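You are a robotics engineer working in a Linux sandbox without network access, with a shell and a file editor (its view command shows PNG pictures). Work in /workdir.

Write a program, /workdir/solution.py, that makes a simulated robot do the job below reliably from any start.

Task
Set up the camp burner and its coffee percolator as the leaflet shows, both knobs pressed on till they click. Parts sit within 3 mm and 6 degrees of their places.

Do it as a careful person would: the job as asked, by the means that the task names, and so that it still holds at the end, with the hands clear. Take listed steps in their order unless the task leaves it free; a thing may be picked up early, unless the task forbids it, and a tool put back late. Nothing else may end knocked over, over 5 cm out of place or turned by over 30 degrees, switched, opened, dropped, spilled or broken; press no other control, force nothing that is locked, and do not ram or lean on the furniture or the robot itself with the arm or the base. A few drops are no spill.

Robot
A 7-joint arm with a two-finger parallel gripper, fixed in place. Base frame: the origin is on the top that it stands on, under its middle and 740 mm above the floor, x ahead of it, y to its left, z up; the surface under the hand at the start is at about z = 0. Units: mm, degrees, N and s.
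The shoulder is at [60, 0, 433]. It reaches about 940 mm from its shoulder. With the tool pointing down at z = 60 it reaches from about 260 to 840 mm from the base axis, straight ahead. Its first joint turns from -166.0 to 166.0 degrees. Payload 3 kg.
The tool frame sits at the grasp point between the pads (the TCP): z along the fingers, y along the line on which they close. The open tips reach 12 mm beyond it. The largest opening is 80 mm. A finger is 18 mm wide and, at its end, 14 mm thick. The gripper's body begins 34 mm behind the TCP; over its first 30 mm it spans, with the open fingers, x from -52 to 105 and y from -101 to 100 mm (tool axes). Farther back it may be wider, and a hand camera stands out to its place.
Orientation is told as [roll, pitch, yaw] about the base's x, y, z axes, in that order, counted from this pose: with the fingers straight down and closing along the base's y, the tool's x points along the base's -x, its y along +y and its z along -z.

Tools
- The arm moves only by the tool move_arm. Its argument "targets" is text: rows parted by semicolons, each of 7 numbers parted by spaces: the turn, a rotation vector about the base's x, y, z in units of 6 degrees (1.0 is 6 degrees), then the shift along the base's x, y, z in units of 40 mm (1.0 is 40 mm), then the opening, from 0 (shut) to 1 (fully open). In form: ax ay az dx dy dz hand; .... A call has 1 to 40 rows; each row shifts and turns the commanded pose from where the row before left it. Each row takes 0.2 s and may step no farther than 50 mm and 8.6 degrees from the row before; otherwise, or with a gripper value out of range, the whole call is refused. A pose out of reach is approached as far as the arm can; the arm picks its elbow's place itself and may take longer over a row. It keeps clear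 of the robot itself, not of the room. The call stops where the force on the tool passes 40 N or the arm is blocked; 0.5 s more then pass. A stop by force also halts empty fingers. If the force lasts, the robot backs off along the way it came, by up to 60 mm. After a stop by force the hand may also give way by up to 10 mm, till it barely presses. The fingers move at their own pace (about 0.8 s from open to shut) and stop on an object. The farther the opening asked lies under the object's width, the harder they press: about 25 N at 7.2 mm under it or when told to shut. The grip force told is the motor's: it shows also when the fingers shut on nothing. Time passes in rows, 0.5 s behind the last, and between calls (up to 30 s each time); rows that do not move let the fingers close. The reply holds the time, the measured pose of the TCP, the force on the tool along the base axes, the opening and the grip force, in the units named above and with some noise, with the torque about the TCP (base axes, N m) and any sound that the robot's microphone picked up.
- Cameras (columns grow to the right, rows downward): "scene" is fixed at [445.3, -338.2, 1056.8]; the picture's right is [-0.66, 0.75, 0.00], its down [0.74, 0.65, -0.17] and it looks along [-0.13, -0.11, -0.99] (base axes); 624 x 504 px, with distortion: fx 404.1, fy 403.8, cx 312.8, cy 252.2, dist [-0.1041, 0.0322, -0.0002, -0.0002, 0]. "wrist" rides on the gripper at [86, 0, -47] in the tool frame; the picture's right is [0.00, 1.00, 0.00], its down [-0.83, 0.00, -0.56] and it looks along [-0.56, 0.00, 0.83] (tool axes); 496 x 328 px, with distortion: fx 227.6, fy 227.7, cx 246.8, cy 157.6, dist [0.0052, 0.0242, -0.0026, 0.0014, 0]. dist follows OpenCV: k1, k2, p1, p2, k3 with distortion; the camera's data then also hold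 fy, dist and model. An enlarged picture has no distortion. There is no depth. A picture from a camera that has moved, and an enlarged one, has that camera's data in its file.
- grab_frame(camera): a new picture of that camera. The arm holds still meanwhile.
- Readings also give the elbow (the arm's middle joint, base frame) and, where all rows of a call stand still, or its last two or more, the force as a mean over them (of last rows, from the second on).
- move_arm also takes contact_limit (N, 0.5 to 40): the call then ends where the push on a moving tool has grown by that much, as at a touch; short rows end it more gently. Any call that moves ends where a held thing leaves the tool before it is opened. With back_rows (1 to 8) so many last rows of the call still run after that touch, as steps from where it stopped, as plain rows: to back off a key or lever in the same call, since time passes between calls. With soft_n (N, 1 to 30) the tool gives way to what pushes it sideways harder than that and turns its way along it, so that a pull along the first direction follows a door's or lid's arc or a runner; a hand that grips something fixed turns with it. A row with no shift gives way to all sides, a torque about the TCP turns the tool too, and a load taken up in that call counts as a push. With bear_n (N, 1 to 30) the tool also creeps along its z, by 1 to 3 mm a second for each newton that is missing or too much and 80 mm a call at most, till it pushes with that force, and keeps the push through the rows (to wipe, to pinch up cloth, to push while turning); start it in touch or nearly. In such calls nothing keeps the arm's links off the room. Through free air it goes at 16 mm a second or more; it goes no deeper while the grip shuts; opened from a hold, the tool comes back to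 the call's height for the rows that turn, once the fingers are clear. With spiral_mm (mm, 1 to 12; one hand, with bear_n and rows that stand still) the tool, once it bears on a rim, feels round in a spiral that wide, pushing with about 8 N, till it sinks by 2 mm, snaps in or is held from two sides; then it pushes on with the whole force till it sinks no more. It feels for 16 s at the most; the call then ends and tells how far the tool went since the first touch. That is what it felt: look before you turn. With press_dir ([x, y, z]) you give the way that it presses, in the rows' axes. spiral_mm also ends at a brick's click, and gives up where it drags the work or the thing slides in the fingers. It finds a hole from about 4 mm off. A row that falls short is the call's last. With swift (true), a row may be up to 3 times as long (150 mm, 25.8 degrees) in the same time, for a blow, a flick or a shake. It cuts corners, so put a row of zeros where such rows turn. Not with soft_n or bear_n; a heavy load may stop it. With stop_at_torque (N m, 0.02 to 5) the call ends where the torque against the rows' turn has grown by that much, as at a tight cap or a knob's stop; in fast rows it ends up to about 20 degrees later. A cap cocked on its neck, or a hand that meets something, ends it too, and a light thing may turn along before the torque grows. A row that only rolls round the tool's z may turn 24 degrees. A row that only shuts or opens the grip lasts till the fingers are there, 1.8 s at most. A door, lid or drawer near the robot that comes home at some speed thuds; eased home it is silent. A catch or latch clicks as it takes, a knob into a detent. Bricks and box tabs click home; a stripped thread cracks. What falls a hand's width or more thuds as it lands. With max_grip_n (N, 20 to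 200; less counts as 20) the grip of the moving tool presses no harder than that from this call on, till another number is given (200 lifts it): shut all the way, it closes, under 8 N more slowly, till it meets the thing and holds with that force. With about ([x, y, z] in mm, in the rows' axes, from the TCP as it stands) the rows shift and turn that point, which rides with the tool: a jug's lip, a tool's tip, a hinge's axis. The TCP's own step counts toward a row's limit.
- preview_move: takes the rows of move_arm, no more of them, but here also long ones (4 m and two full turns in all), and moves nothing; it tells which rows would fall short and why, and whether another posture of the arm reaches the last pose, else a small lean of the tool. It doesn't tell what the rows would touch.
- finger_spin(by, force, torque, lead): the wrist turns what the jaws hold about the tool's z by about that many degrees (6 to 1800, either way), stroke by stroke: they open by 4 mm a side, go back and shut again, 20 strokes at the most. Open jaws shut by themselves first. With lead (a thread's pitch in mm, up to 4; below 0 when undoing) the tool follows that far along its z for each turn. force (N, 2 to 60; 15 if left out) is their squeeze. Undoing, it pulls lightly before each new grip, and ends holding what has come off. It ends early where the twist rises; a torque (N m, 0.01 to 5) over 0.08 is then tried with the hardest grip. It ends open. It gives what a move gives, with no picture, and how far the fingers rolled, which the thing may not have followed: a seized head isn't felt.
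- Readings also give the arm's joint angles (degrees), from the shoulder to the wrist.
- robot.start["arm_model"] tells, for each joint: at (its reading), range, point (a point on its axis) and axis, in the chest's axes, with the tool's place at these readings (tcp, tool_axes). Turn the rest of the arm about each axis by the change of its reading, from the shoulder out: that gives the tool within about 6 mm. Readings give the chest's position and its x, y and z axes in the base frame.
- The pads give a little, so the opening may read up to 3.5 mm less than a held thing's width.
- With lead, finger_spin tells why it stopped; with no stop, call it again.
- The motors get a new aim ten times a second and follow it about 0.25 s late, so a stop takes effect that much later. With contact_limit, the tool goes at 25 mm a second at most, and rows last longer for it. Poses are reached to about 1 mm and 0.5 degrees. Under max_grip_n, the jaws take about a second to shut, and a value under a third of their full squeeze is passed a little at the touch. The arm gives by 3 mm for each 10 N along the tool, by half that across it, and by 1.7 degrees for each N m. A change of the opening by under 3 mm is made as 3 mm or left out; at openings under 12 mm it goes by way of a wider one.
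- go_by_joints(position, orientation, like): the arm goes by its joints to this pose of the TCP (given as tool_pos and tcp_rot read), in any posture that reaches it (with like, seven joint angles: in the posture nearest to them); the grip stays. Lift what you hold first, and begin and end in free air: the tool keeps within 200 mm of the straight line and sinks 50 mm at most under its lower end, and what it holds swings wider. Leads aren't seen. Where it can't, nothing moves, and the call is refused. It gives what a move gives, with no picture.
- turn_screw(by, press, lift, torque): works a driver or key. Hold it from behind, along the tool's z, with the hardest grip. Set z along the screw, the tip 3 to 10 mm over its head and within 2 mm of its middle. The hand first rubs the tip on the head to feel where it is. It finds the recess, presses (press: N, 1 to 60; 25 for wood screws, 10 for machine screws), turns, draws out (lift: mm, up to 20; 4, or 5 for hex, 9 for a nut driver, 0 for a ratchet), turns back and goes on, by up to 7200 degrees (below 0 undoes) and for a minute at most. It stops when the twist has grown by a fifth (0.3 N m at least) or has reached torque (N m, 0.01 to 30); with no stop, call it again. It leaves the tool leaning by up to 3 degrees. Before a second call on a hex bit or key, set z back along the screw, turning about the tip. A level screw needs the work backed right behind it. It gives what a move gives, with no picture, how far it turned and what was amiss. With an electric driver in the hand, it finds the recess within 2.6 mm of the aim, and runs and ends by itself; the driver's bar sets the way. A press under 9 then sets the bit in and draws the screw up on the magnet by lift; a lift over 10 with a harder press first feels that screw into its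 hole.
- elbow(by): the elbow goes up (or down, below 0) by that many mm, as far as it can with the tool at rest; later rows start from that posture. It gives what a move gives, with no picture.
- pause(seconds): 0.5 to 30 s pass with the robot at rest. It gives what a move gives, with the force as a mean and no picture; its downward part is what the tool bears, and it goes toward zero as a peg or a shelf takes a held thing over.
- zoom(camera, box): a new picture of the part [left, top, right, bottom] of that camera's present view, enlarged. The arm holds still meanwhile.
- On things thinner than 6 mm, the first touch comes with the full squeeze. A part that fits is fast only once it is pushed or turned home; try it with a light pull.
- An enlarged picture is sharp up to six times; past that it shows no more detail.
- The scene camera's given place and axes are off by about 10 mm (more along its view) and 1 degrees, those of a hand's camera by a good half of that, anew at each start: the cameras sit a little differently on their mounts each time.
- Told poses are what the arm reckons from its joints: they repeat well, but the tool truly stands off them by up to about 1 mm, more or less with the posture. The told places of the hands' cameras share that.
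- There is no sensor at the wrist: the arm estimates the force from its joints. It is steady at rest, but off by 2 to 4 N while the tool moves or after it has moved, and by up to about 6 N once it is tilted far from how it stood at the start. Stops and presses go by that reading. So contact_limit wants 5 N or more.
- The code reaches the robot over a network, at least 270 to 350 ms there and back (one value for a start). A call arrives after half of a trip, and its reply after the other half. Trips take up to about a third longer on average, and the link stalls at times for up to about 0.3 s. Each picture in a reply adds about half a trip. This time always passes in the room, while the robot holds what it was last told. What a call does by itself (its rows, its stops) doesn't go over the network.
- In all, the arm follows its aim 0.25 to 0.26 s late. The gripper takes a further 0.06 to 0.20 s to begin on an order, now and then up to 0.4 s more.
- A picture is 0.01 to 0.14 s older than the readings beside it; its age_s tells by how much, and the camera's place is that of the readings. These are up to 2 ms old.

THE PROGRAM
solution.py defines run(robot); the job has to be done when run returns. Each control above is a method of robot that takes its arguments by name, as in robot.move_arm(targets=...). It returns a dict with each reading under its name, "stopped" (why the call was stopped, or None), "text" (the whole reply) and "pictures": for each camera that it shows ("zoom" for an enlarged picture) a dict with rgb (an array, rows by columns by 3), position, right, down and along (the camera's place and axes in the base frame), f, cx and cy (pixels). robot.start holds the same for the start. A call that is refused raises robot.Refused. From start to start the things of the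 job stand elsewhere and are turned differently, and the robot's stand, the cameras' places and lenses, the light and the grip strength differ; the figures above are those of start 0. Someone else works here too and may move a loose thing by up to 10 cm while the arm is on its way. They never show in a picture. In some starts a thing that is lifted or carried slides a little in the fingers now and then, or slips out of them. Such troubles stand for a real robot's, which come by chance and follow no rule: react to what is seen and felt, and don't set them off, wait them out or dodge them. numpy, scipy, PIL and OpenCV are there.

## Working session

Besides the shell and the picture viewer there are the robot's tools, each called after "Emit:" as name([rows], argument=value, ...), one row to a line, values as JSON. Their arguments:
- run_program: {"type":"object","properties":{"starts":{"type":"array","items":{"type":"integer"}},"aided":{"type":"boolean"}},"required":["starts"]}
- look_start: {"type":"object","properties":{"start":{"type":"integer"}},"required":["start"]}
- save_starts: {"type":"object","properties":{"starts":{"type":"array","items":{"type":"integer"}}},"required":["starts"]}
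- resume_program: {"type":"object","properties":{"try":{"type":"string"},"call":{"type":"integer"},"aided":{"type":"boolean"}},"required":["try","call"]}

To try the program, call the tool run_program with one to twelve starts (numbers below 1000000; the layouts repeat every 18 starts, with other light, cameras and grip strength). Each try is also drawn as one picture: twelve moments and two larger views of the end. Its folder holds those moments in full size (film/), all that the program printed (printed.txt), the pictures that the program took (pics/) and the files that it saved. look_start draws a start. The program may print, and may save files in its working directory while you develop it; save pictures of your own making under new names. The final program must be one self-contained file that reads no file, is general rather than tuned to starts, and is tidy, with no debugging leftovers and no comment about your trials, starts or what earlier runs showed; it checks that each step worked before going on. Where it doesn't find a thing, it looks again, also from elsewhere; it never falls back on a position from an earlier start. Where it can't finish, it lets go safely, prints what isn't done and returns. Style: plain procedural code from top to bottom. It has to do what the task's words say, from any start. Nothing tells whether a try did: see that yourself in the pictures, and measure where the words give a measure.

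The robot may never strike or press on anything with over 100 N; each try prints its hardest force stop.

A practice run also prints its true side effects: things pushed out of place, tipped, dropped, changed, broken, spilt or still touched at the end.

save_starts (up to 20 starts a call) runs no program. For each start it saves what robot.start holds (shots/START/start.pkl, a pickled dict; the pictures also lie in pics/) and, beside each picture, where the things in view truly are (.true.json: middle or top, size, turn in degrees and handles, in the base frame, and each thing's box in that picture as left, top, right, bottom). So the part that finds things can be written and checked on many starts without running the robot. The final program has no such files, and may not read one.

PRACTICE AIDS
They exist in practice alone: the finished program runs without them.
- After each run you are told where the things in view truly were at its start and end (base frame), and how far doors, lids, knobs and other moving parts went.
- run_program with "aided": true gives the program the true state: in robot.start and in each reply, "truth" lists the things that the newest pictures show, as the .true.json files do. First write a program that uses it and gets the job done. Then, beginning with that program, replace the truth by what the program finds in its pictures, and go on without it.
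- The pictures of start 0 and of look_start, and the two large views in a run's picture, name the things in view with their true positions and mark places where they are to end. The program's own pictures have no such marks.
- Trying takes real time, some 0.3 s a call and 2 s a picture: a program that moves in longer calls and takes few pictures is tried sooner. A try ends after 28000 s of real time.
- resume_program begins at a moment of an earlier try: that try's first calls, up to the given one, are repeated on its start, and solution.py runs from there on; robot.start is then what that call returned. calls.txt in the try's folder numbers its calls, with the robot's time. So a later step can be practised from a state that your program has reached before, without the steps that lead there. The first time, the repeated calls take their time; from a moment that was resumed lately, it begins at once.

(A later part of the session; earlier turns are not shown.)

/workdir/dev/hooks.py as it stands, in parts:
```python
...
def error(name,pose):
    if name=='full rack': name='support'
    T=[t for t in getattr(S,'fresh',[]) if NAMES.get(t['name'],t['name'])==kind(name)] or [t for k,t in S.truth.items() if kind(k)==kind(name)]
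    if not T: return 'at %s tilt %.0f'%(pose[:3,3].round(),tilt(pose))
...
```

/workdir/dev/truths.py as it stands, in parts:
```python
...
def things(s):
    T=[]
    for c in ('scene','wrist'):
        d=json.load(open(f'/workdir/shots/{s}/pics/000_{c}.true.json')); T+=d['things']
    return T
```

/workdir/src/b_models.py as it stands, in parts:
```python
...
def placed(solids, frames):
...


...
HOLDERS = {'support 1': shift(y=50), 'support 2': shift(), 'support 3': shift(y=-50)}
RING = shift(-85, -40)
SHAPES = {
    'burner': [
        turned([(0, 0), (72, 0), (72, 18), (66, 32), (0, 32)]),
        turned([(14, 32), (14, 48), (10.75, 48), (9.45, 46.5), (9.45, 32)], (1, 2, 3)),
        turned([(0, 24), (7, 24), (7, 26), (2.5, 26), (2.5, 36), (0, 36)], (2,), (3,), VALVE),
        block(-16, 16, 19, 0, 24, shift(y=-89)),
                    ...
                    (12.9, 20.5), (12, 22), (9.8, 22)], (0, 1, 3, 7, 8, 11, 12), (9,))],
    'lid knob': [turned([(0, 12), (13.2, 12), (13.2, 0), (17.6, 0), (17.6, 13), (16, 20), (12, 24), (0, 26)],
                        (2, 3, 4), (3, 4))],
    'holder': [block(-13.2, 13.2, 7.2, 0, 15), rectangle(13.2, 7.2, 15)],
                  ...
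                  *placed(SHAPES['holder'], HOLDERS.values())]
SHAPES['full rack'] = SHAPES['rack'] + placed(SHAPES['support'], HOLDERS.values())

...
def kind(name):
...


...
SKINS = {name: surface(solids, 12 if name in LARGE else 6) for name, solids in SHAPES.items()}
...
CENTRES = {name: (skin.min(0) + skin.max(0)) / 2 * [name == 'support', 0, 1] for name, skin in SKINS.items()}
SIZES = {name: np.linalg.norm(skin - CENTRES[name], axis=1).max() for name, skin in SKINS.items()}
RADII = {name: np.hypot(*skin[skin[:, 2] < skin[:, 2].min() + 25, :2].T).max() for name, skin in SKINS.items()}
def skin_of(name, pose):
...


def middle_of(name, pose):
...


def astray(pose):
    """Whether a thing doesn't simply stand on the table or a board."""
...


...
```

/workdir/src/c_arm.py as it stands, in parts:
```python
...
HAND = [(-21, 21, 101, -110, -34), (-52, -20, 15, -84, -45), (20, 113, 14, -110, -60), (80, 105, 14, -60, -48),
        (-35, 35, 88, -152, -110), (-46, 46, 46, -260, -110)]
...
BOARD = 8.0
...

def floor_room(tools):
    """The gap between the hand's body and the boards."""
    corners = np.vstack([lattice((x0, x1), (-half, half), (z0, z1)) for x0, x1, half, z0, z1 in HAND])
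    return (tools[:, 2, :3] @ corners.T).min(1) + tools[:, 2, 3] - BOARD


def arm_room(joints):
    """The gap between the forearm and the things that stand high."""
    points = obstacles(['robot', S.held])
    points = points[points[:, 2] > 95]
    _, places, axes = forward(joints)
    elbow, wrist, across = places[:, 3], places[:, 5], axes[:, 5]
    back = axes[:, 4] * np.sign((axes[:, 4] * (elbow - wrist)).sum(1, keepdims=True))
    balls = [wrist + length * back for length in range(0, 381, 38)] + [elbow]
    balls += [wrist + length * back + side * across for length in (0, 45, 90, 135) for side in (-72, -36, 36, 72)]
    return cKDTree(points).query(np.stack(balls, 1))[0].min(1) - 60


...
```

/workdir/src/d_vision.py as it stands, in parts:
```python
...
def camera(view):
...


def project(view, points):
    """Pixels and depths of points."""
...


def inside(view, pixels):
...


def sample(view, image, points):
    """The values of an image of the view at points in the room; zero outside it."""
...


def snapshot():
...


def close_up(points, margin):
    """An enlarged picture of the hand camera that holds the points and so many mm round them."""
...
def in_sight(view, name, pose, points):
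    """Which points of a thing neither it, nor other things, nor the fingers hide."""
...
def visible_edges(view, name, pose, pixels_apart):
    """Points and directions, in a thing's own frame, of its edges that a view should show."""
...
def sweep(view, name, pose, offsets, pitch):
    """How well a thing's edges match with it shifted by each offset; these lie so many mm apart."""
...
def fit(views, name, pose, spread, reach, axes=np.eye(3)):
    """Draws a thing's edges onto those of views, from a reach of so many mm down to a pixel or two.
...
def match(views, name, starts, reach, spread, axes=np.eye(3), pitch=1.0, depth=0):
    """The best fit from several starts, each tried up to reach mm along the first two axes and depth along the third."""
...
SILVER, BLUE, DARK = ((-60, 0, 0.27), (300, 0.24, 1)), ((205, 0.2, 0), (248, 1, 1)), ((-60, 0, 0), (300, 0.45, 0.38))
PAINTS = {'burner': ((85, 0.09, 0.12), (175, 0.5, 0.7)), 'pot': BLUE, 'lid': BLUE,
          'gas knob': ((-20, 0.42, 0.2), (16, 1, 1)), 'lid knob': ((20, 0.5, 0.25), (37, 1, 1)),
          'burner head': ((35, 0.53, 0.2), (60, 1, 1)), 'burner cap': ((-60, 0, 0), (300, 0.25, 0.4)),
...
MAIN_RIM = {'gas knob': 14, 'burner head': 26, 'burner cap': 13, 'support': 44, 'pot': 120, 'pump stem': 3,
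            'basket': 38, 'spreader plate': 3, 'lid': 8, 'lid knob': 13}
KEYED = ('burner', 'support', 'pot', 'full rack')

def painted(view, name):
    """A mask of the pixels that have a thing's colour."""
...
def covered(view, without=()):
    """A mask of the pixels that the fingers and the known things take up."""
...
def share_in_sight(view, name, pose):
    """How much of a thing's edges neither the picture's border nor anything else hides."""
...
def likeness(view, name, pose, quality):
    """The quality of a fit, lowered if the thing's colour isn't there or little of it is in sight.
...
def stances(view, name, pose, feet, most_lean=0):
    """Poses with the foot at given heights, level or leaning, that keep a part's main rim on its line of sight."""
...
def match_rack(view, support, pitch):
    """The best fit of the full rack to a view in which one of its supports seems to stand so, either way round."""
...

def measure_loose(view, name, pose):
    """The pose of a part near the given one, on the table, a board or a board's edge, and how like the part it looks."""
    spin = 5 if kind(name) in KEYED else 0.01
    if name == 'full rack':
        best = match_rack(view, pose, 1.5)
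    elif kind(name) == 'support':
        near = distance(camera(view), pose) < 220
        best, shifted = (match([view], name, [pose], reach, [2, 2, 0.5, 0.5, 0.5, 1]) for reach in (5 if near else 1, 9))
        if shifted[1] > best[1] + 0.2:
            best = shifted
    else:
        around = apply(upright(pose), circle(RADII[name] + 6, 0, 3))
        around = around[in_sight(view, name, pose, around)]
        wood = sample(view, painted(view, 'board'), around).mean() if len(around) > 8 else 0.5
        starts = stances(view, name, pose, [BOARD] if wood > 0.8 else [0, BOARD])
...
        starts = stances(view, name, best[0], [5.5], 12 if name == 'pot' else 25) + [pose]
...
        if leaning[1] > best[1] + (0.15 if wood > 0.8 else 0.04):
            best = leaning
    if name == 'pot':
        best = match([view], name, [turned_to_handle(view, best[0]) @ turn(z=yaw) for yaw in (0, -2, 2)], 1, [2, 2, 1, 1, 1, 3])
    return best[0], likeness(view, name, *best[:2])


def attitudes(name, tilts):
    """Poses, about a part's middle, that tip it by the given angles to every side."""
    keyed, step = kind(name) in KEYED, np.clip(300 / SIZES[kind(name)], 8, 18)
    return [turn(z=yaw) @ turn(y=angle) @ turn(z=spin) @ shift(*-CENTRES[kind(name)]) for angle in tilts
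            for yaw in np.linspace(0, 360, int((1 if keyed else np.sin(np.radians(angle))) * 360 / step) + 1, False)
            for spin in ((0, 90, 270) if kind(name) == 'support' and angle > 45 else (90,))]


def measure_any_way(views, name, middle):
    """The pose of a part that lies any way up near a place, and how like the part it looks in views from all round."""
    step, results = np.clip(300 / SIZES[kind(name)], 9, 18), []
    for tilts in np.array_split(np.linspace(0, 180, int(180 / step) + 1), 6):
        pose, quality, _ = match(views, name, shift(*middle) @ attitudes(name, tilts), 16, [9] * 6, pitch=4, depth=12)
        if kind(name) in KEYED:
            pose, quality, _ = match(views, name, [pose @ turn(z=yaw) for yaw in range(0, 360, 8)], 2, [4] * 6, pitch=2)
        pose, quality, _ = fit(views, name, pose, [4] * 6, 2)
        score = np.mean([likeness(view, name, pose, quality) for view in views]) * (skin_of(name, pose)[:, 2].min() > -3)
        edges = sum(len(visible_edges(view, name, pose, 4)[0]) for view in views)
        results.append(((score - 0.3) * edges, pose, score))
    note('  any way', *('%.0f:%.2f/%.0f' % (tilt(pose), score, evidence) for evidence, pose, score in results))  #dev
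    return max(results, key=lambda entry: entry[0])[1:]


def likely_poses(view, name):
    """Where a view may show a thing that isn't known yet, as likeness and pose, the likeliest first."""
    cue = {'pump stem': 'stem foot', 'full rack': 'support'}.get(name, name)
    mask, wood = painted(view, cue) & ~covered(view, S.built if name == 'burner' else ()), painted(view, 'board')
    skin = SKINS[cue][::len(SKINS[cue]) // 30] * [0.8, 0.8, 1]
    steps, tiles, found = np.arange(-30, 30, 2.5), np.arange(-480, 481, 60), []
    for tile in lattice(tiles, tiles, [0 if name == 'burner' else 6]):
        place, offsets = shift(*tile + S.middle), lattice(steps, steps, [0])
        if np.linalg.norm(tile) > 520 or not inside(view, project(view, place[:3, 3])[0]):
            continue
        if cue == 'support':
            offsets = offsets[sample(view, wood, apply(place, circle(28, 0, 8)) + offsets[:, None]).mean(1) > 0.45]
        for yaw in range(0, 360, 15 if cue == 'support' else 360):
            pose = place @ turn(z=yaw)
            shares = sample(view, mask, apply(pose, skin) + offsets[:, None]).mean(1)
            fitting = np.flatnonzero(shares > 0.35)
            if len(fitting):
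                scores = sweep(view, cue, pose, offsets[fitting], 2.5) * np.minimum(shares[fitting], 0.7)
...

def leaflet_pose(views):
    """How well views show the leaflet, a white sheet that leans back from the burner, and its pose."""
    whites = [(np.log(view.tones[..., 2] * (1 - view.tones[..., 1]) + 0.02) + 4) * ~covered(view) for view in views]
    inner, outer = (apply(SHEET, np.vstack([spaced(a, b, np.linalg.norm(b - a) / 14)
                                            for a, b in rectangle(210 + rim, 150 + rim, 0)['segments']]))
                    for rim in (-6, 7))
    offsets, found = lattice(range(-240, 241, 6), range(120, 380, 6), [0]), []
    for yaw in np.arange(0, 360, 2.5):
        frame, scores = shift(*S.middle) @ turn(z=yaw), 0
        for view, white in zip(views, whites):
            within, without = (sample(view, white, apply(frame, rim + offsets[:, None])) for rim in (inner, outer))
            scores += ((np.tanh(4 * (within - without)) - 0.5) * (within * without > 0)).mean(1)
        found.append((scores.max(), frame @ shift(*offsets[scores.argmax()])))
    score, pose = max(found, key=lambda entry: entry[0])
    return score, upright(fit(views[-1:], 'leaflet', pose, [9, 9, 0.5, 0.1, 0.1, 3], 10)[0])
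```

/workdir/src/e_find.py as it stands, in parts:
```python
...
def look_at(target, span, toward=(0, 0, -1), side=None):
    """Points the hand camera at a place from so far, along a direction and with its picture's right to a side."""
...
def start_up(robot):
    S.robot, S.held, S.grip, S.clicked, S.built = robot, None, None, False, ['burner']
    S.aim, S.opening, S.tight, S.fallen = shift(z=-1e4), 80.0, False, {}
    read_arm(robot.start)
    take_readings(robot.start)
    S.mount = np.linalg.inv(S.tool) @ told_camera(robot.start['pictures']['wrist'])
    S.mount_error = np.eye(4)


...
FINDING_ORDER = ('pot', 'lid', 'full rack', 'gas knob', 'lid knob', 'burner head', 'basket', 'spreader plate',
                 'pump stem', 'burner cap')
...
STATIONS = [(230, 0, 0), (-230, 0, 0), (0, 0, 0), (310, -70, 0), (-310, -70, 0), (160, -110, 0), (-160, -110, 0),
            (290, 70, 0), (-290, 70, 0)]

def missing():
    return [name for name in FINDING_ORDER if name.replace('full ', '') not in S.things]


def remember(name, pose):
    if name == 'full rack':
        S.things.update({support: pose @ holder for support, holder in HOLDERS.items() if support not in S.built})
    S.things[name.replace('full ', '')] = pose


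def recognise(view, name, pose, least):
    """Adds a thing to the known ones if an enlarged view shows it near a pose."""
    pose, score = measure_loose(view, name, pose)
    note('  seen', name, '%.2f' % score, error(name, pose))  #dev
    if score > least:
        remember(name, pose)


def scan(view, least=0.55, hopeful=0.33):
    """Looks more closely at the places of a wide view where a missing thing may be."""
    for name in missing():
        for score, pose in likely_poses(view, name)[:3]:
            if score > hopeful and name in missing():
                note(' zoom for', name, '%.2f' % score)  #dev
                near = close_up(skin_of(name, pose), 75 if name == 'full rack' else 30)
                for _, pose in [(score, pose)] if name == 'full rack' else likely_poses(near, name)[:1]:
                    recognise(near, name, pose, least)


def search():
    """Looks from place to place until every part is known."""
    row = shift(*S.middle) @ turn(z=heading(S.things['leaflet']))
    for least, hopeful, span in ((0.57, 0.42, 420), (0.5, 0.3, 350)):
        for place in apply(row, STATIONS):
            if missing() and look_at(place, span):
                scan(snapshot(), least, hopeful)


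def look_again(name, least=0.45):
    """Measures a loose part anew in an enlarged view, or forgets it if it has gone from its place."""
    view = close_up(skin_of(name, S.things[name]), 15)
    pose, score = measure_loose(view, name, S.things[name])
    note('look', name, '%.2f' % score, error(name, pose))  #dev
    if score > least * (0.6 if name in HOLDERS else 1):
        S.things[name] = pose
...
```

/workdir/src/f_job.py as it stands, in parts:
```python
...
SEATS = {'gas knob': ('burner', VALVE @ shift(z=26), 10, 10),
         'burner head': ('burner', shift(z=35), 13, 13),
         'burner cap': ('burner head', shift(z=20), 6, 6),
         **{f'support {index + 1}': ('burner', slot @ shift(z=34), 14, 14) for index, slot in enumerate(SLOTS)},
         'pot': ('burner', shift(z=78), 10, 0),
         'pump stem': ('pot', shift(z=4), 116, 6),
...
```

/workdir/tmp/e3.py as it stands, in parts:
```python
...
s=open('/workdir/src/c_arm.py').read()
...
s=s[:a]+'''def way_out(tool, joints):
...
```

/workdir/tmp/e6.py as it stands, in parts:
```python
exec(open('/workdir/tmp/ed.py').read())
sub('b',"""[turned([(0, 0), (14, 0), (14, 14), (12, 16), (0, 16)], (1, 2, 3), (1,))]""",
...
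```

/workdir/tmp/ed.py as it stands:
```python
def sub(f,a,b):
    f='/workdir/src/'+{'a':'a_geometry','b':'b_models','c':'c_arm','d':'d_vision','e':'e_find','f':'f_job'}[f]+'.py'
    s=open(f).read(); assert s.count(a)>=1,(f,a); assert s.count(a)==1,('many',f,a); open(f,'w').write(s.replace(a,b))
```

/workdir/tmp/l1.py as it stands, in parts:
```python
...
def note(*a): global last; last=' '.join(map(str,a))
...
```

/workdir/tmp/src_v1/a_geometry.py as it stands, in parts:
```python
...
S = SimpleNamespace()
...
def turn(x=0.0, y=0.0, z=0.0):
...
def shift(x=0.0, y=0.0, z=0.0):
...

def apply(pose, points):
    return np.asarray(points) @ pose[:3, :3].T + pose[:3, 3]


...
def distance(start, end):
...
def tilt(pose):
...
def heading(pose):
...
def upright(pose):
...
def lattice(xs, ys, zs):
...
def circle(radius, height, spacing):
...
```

View /workdir/tmp/m.png

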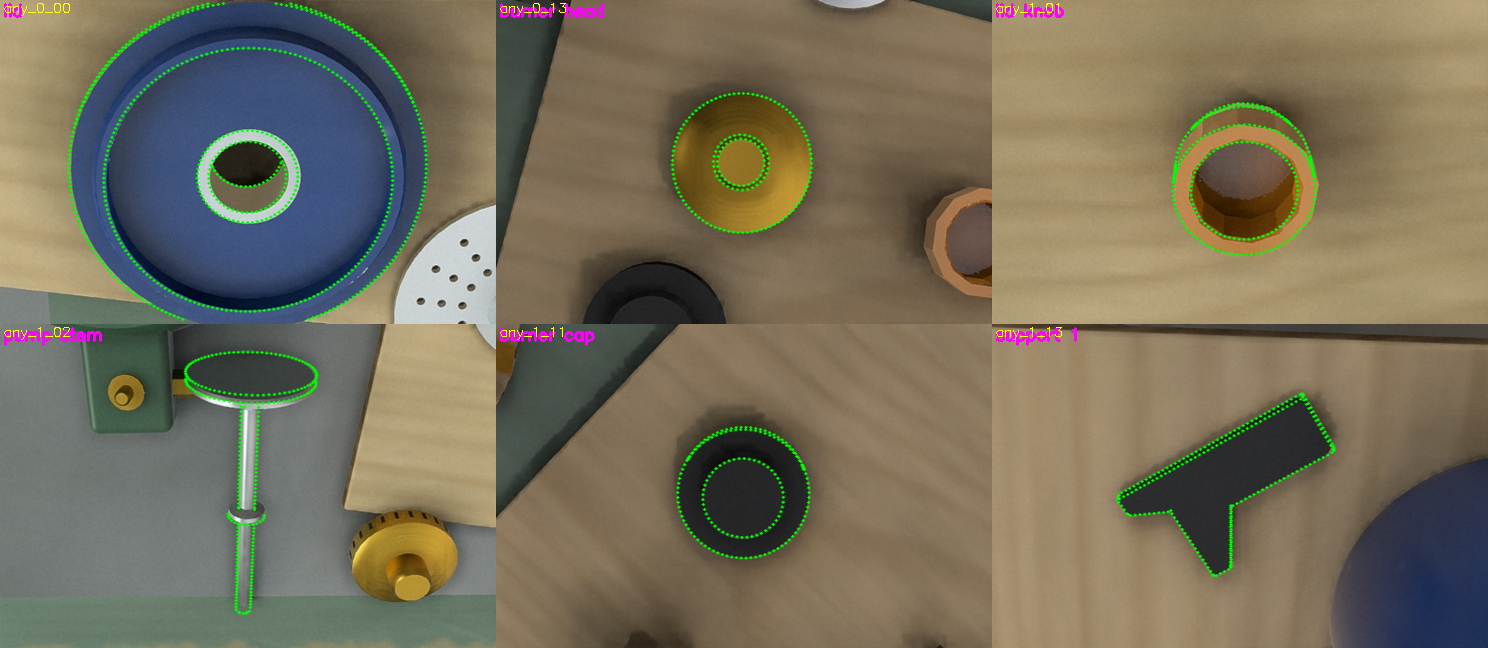

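```bash
cd /workdir && cat > tmp/e7.py <<'E'
exec(open('/workdir/tmp/ed.py').read())
def swap(f,a,b,new):
    p='/workdir/src/'+{'c':'c_arm','d':'d_vision','e':'e_find','f':'f_job'}[f]+'.py'; s=open(p).read(); i=s.index(a); j=s.index(b,i) if b else len(s); open(p,'w').write(s[:i]+new+s[j:])
sub('a','''def apply(pose, points):''','''def shifted(poses, steps):
    """A stack of poses, each shifted by the step or by its own one."""
    result = poses.copy()
    result[:, :3, 3] += steps
    return result


def apply(pose, points):''')
sub('b',"(12, 24), (0, 26)],\n","(12, 24), (5, 26), (0, 26)],\n")
sub('b',"""SHAPES['full rack'] =""","""SHAPES['knobbed lid'] = SHAPES['lid'] + placed(SHAPES['lid knob'], [shift(z=10)])
SHAPES['full rack'] =""")
# ---- arm
swap('c','def floor_room(tools):','def arm_room','''def floor_room(tools, wood=None):
    """The gap between the hand's body and the boards, which lie anywhere unless points of their wood are given."""
    corners = np.vstack([lattice((x0, x1), (-half, half), (z0, z1)) for x0, x1, half, z0, z1 in HAND])
    corners = corners @ tools[:, :3, :3].transpose(0, 2, 1) + tools[:, None, :3, 3]
    over_wood = True if wood is None else cKDTree(wood[:, :2]).query(corners[..., :2])[0] < 25
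    return (corners[..., 2] - BOARD * over_wood).min(1)


def tip_height(tools, width):
    tips = lattice((-9, 9), np.array([-1, 1]) * (width / 2 + 14.5), [12])
    return (tools[:, 2, :3] @ tips.T).min(1) + tools[:, 2, 3]


''')
sub('c','''    """The gap between the forearm and the things that stand high."""''','''    """The gap between the forearm and the boards or the things that stand high."""''')
sub('c','''    return cKDTree(points).query(np.stack(balls, 1))[0].min(1) - 60
''','''    balls = np.stack(balls, 1)
    return np.minimum(cKDTree(points).query(balls)[0], balls[..., 2] - BOARD).min(1) - 60
''')
# ---- vision
sub('d',"'pot': BLUE, 'lid': BLUE,\n","'pot': BLUE, 'lid': BLUE, 'knobbed lid': BLUE,\n")
sub('d',"""'lid': 8, 'lid knob': 13}
""","""'lid': 8, 'lid knob': 13, 'knobbed lid': 8}
# The tilts at which a fallen part may rest, each with the tilt under which it falls to the rest before it.
RESTS = {'gas knob': {90: 45, 180: 103}, 'burner head': {45: 10, 90: 78, 180: 102}, 'burner cap': {90: 72, 180: 92},
         'support': {90: 5}, 'pot': {92: 25, 180: 135}, 'pump stem': {101: 20}, 'basket': {90: 50, 180: 112},
         'spreader plate': {160: 76, 180: 170}, 'lid': {160: 75, 180: 170}, 'lid knob': {95: 38, 180: 92},
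         'knobbed lid': {140: 60}}
""")
swap('d','def measure_loose(','    if name == \'pot\':\n        best = match','''def wood_share(view, name, pose):
    """How much of the ground round a part is a board's wood."""
    around = circle(RADII[kind(name)] + 6, pose[2, 3] if tilt(pose) < 26 else 4, 3) + middle_of(name, pose) * [1, 1, 0]
    around = around[in_sight(view, name, pose, around)]
    return sample(view, painted(view, 'board'), around).mean() if len(around) > 8 else 0.5


def measure_loose(view, name, pose):
    """The pose of a part near the given one, on the table, a board or a board's edge, and how like the part it looks."""
    spin = 5 if kind(name) in KEYED else 0.01
    if name == 'full rack':
        best = match_rack(view, pose, 1.5)
    elif astray(pose):
        best = match([view], name, [pose], 2, [1, 1, 0.2, 0.4, 0.4, 1], camera(view)[:3, :3])
    elif kind(name) == 'support':
        near = distance(camera(view), pose) < 220
        best, farther = (match([view], name, [pose], reach, [2, 2, 0.5, 0.5, 0.5, 1]) for reach in (5 if near else 1, 9))
        if farther[1] > best[1] + 0.2:
            best = farther
    else:
        wood = wood_share(view, name, pose)
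        starts = stances(view, name, pose, [BOARD] if wood > 0.8 else [0, BOARD])
        best = match([view], name, starts, 5, [9, 9, 0.7, 0.5, 0.5, spin])
        starts = stances(view, name, best[0], [5.5], 12 if name == 'pot' else 25) + [pose]
        leaning = match([view], name, starts, 4, [9, 9, 1.5, 5, 5, spin])
        if leaning[1] > best[1] + (0.15 if wood > 0.8 else 0.04):
            best = leaning
''')
sub('d',"    if name == 'pot':\n        best = match([view], name, [turned_to_handle","    if name == 'pot' and not astray(pose):\n        best = match([view], name, [turned_to_handle")
swap('d','def attitudes(','def leaflet_pose','''def attitudes(name, tilts):
    """Poses that tip a part about its middle by the given angles to every side."""
    keyed, step = kind(name) in KEYED, np.clip(300 / SIZES[kind(name)], 8, 18)
    return np.array([turn(z=yaw) @ turn(y=angle) @ turn(z=spin) @ shift(*-CENTRES[kind(name)]) for angle in tilts
                     for yaw in np.linspace(0, 360, int((1 if keyed else np.sin(np.radians(angle))) * 360 / step) + 1, False)
                     for spin in ((0, 90, 270) if kind(name) == 'support' and angle > 45 else (90,))])


def on_the_ground(name, poses):
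    """The poses shifted so that the part's lowest point is at height zero."""
    lowest = (poses[:, 2, :3] @ SKINS[kind(name)].T).min(1) + poses[:, 2, 3]
    return shifted(poses, np.outer(lowest, [0, 0, -1]))


def measure_any_way(views, name, middle):
    """The pose of a part that lies any way up near a place, and how like the part it looks in views from all round.

    The pose that explains the most edges wins; one that would hang in the air counts less.
    """
    step, results = np.clip(300 / SIZES[kind(name)], 9, 18), []
    for tilts in np.array_split(np.linspace(0, 180, int(180 / step) + 1), 6):
        pose = match(views, name, shift(*middle) @ attitudes(name, tilts), 16, [9] * 6, pitch=4, depth=12)[0]
        if kind(name) in KEYED:
            pose = match(views, name, [pose @ turn(z=yaw) for yaw in range(0, 360, 8)], 2, [4] * 6, pitch=2)[0]
        about = middle_of(name, pose)
        starts = [shift(*about) @ turn(*axis) @ shift(*-about) @ pose for axis in [np.zeros(3), *circle(3.5, 0, 3)]]
        pose, quality, _ = match(views, name, starts, 3, [4] * 6, pitch=1.5, depth=4.5)
        lowest, wood = skin_of(name, pose)[:, 2].min(), np.mean([wood_share(view, name, pose) for view in views])
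        score = np.mean([likeness(view, name, pose, quality) for view in views]) * (lowest > -3)
        resting = BOARD * (wood > 0.85) - 2.5 < lowest < BOARD * (wood > 0.1) + 2.5
        edges = sum(len(visible_edges(view, name, pose, 4)[0]) for view in views)
        results.append(((score - 0.3) * edges * (1 if resting else 0.6), pose, score))
    note('  any way', *('%.0f:%.2f/%.0f' % (tilt(pose), score, evidence) for evidence, pose, score in results))  #dev
    return max(results, key=lambda entry: entry[0])[1:]


def likely_poses(view, name):
    """Where a view may show a thing that isn't known yet, as likeness and pose, the likeliest first."""
    any_way, racked = name in S.fallen, name == 'full rack'
    cue = 'support' if racked else 'stem foot' if name == 'pump stem' and not any_way else kind(name)
    mask, wood = painted(view, cue) & ~covered(view, S.built if name == 'burner' else ()), painted(view, 'board')
    skin = SKINS[cue][::len(SKINS[cue]) // 30] * [0.8, 0.8, 1]
    ways = [turn(z=yaw) for yaw in range(0, 360, 15 if racked else 360)]
    if any_way:
        ways = on_the_ground(name, attitudes(name, [0, *RESTS[cue]]))
    steps, tiles, found = np.arange(-30, 30, 2.5), np.arange(-600, 601, 60), []
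    for tile in lattice(tiles, tiles, [0 if name == 'burner' else 6]):
        place, offsets = shift(*tile + S.middle), lattice(steps, steps, [0])
        if np.linalg.norm(tile) > (620 if any_way else 520) or not inside(view, project(view, place[:3, 3])[0]):
            continue
        if racked:
            offsets = offsets[sample(view, wood, apply(place, circle(28, 0, 8)) + offsets[:, None]).mean(1) > 0.45]
        for pose in place @ ways:
            shares = sample(view, mask, apply(pose, skin) + offsets[:, None]).mean(1)
            fitting = np.flatnonzero(shares > 0.35)
            if len(fitting):
                scores = sweep(view, cue, pose, offsets[fitting], 2.5) * np.minimum(shares[fitting], 0.7)
                found.append((scores.max(), shift(*offsets[fitting[scores.argmax()]]) @ pose))
    results, tried = [], []
    for _, pose in sorted(found, key=lambda entry: -entry[0]):
        if len(tried) < 5 + 3 * any_way and all(np.linalg.norm(middle_of(cue, pose) - other) > 20 for other in tried):
            starts = [pose @ turn(z=yaw) for yaw in range(0, 360, 8 if cue in KEYED else 360)]
            lean = 5 if any_way else 0.5
            pose, quality, _ = match([view], cue, starts, 7.5, [9, 9, 6, lean, lean, 5], pitch=1.5)
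            tried.append(middle_of(cue, pose))
            if racked:
                pose, quality, _ = match_rack(view, pose, 2.0)
            results.append((likeness(view, name if racked else cue, pose, quality), pose if any_way else upright(pose)))
    return sorted(results, key=lambda entry: -entry[0])


''')
# ---- finding
sub('e','''    S.aim, S.opening, S.tight, S.fallen = shift(z=-1e4), 80.0, False, {}
''','''    S.aim, S.opening, S.tight = shift(z=-1e4), 80.0, False
    S.sought, S.fallen, S.refuted = list(FINDING_ORDER), {}, []
''')
swap('e','def missing():',None,'''def remember(name, pose):
    if name == 'full rack':
        S.things.update({support: pose @ holder for support, holder in HOLDERS.items()})
    S.things[name.replace('full ', '')] = pose
    S.sought.remove(name)
    S.fallen.pop(name, None)


def lose(name, middle):
    """Forgets a part's pose, and notes the place near which it may now lie any way up."""
    note('LOSE', name, middle.round())  #dev
    S.things.pop(name, None)
    S.sought.append(name)
    S.fallen[name] = middle
    S.refuted = [middle_of('rack', S.things['rack'] @ RING)] if name == 'lid knob' else []


def recognise(view, name, pose, least):
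    """Adds a thing to the known ones if an enlarged view shows it near a pose."""
    pose, score = measure_loose(view, name, pose)
    note('  seen', name, '%.2f' % score, error(name, pose))  #dev
    if score > least:
        remember(name, pose)


def locate(name, middle):
    """Looks at a place from three sides, and adds a fallen part to the known things if it lies there."""
    if name not in S.sought or any(np.linalg.norm(middle - other) < 12 for other in S.refuted):
        return
    size = SIZES[kind(name)]
    views = [close_up(middle + (size + 18) * np.vstack([np.eye(3), -np.eye(3)]), 0) for angle in (0, 120, 240)
             if look_at(middle, 230 + 1.3 * size, turn(z=angle)[:3, :3] @ (1, 0, -1.8))]
    pose, score = measure_any_way(views, name, middle) if len(views) > 1 else (np.eye(4), 0)
    note('located', name, '%.2f' % score, middle.round(), error(name, pose))  #dev
    if score > 0.45 and all(np.linalg.norm(middle_of(name, pose) - other) > 8 for other in S.refuted[:name == 'lid knob']):
        remember(name, pose)
    elif len(S.sought) == 1:
        S.refuted.append(middle)


def scan(view, least=0.55, hopeful=0.33):
    """Looks more closely at the places of a wide view where a sought thing may be."""
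    sightings = []
    for name in list(S.sought):
        for score, pose in likely_poses(view, name)[:3]:
            if score > hopeful and name in S.sought:
                note(' zoom for', name, '%.2f' % score)  #dev
                near = close_up(skin_of(name, pose), 75 if name == 'full rack' else 30)
                for score, pose in [(score, pose)] if name == 'full rack' else likely_poses(near, name)[:1]:
                    if name not in S.fallen:
                        recognise(near, name, pose, least)
                    elif score > least - 0.17:
                        sightings.append((score, name, middle_of(name, pose)))
    for _, name, middle in sorted(sightings, key=lambda entry: -entry[0]):
        locate(name, middle)


def search():
    """Looks where parts have fallen, then from place to place, until every part is known.

    In the last round, a part that is still missing may lie any way up.
    """
    row = shift(*S.middle) @ turn(z=heading(S.things['leaflet']))
    for name, middle in list(S.fallen.items()):
        locate(name, middle)
    for least, hopeful, span in ((0.57, 0.42, 420), (0.5, 0.3, 350), (0.5, 0.3, 480)):
        for place in [*S.fallen.values(), *apply(row, STATIONS)]:
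            if S.sought and look_at(place * [1, 1, 0], span):
                scan(snapshot(), least, hopeful)
        if span == 350:
            S.fallen = {name: S.fallen.get(name, S.middle) for name in S.sought if name != 'full rack'}


def look_again(name, least=0.45):
    """Measures a loose part anew in an enlarged view, or forgets it if it has gone from its place."""
    known = S.things[name]
    pose, score = measure_loose(close_up(skin_of(name, known), 15), name, known)
    note('look', name, '%.2f' % score, error(name, pose))  #dev
    if score > least * (0.6 if name in HOLDERS or astray(known) else 1):
        S.things[name] = pose
    else:
        lose(name, middle_of(name, known))
    return name in S.things


def review(view):
    """Checks that the loose parts in a wide view are still in their places."""
    for name in SEATS:
        if name in S.things and name not in S.built and share_in_sight(view, name, S.things[name]) > 0.9:
            pose, quality, _ = fit([view], name, S.things[name], [2, 2, 1, 1, 1, 1], 3)
            if likeness(view, name, pose, quality) < 0.3:
                look_again(name, 0.35)


def inspect(name):
    """Looks down on a part and its neighbours, and searches for what has gone; returns the view, or None."""
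    for _ in range(3):
        if name not in S.things:
            search()
        if name not in S.things or not any(look_at(S.things[name][:3, 3], span) for span in (330, 400)):
            return None
        view, known = snapshot(), set(S.things)
        review(view)
        if name in S.things:
            look_again(name)
        gone = known - set(S.things)
        scan(view)
        if not gone:
            break
        search()
    return view if name in S.things else None
''')
E
python3 tmp/e7.py && (python3 tmp/l1.py 0 cap stem spreader gas > tmp/l0.txt 2>&1 &); sleep 2; timeout 575 python3 tmp/l1.py 1 cap stem spreader gas > tmp/l1.txt 2>&1; sleep 15; cat tmp/l0.txt tmp/l1.txt | sort -k2,3 | cut -c1-170
```

```text
10 burner cap tilt 180/179 0.65 [-0.8 -0.1 -0.7] low 7.1 7s  2:0.75/112 23:0.00/-76 59:0.00/-88 146:0.00/-148 179:0.65/298 180:0.65/297
t3 burner cap tilt 0/1 0.83 [ 1.  -0.1  0.6] low 8.4 6s  1:0.83/236 20:0.43/60 63:0.00/-91 146:0.00/-153 173:0.33/24 179:0.56/140
t4 burner cap tilt 180/179 0.65 [ 0.8 -0.1 -0.4] low 7.2 7s  1:0.77/117 18:0.51/52 60:0.00/-88 148:0.00/-143 179:0.65/287 179:0.65/289
t6 burner cap tilt 180/180 0.75 [-0.3 -0.6 -0.3] low 7.6 7s  1:0.90/144 18:0.67/90 93:0.00/-107 139:0.23/-31 180:0.75/348 180:0.75/348
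t3 gas knob tilt 0/0 0.78 [ 0.1 -0.   0.9] low 8.8 4s  0:0.78/275 12:0.47/94 66:0.32/6 130:0.30/1 180:0.76/210 180:0.76/210
t4 gas knob tilt 158/158 0.70 [1.2 0.1 0.4] low 0.5 4s  22:0.52/123 22:0.52/122 78:0.31/7 129:0.32/6 158:0.70/185 158:0.70/184
t6 gas knob tilt 180/180 0.84 [-0.4 -0.4  0.2] low 8.2 4s  0:0.61/170 27:0.37/40 66:0.29/-4 131:0.31/3 180:0.84/246 180:0.84/246
10 pump stem tilt 101/100 0.60 [-0.8 -0.4 -0.6] low -0.7 13s  16:0.00/-103 70:0.00/-109 100:0.60/199 102:0.00/-117 131:0.00/-126 161:0.00/-109
t4 pump stem tilt 0/0 0.82 [ 0.3 -0.1  0.1] low -0.0 12s  0:0.82/282 31:0.00/-97 103:0.21/-34 121:0.24/-25 157:0.26/-16 166:0.30/-1
10 spreader plate tilt 0/0 0.61 [-0.6 -0.5 -0.4] low 7.5 14s  0:0.61/286 34:0.00/-156 72:0.00/-160 130:0.00/-128 173:0.46/59 179:0.62/119
t3 spreader plate tilt 180/180 0.77 [-0.2 -0.2  0. ] low 8.0 13s  0:0.59/193 29:0.00/-195 71:0.00/-188 131:0.00/-143 158:0.27/-22 180:0.77/370
t4 spreader plate tilt 36/36 0.84 [ 0.2  0.4 -0.8] low 6.8 13s  36:0.84/470 36:0.84/469 69:0.00/-153 128:0.00/-107 144:0.78/268 144:0.78/268
```

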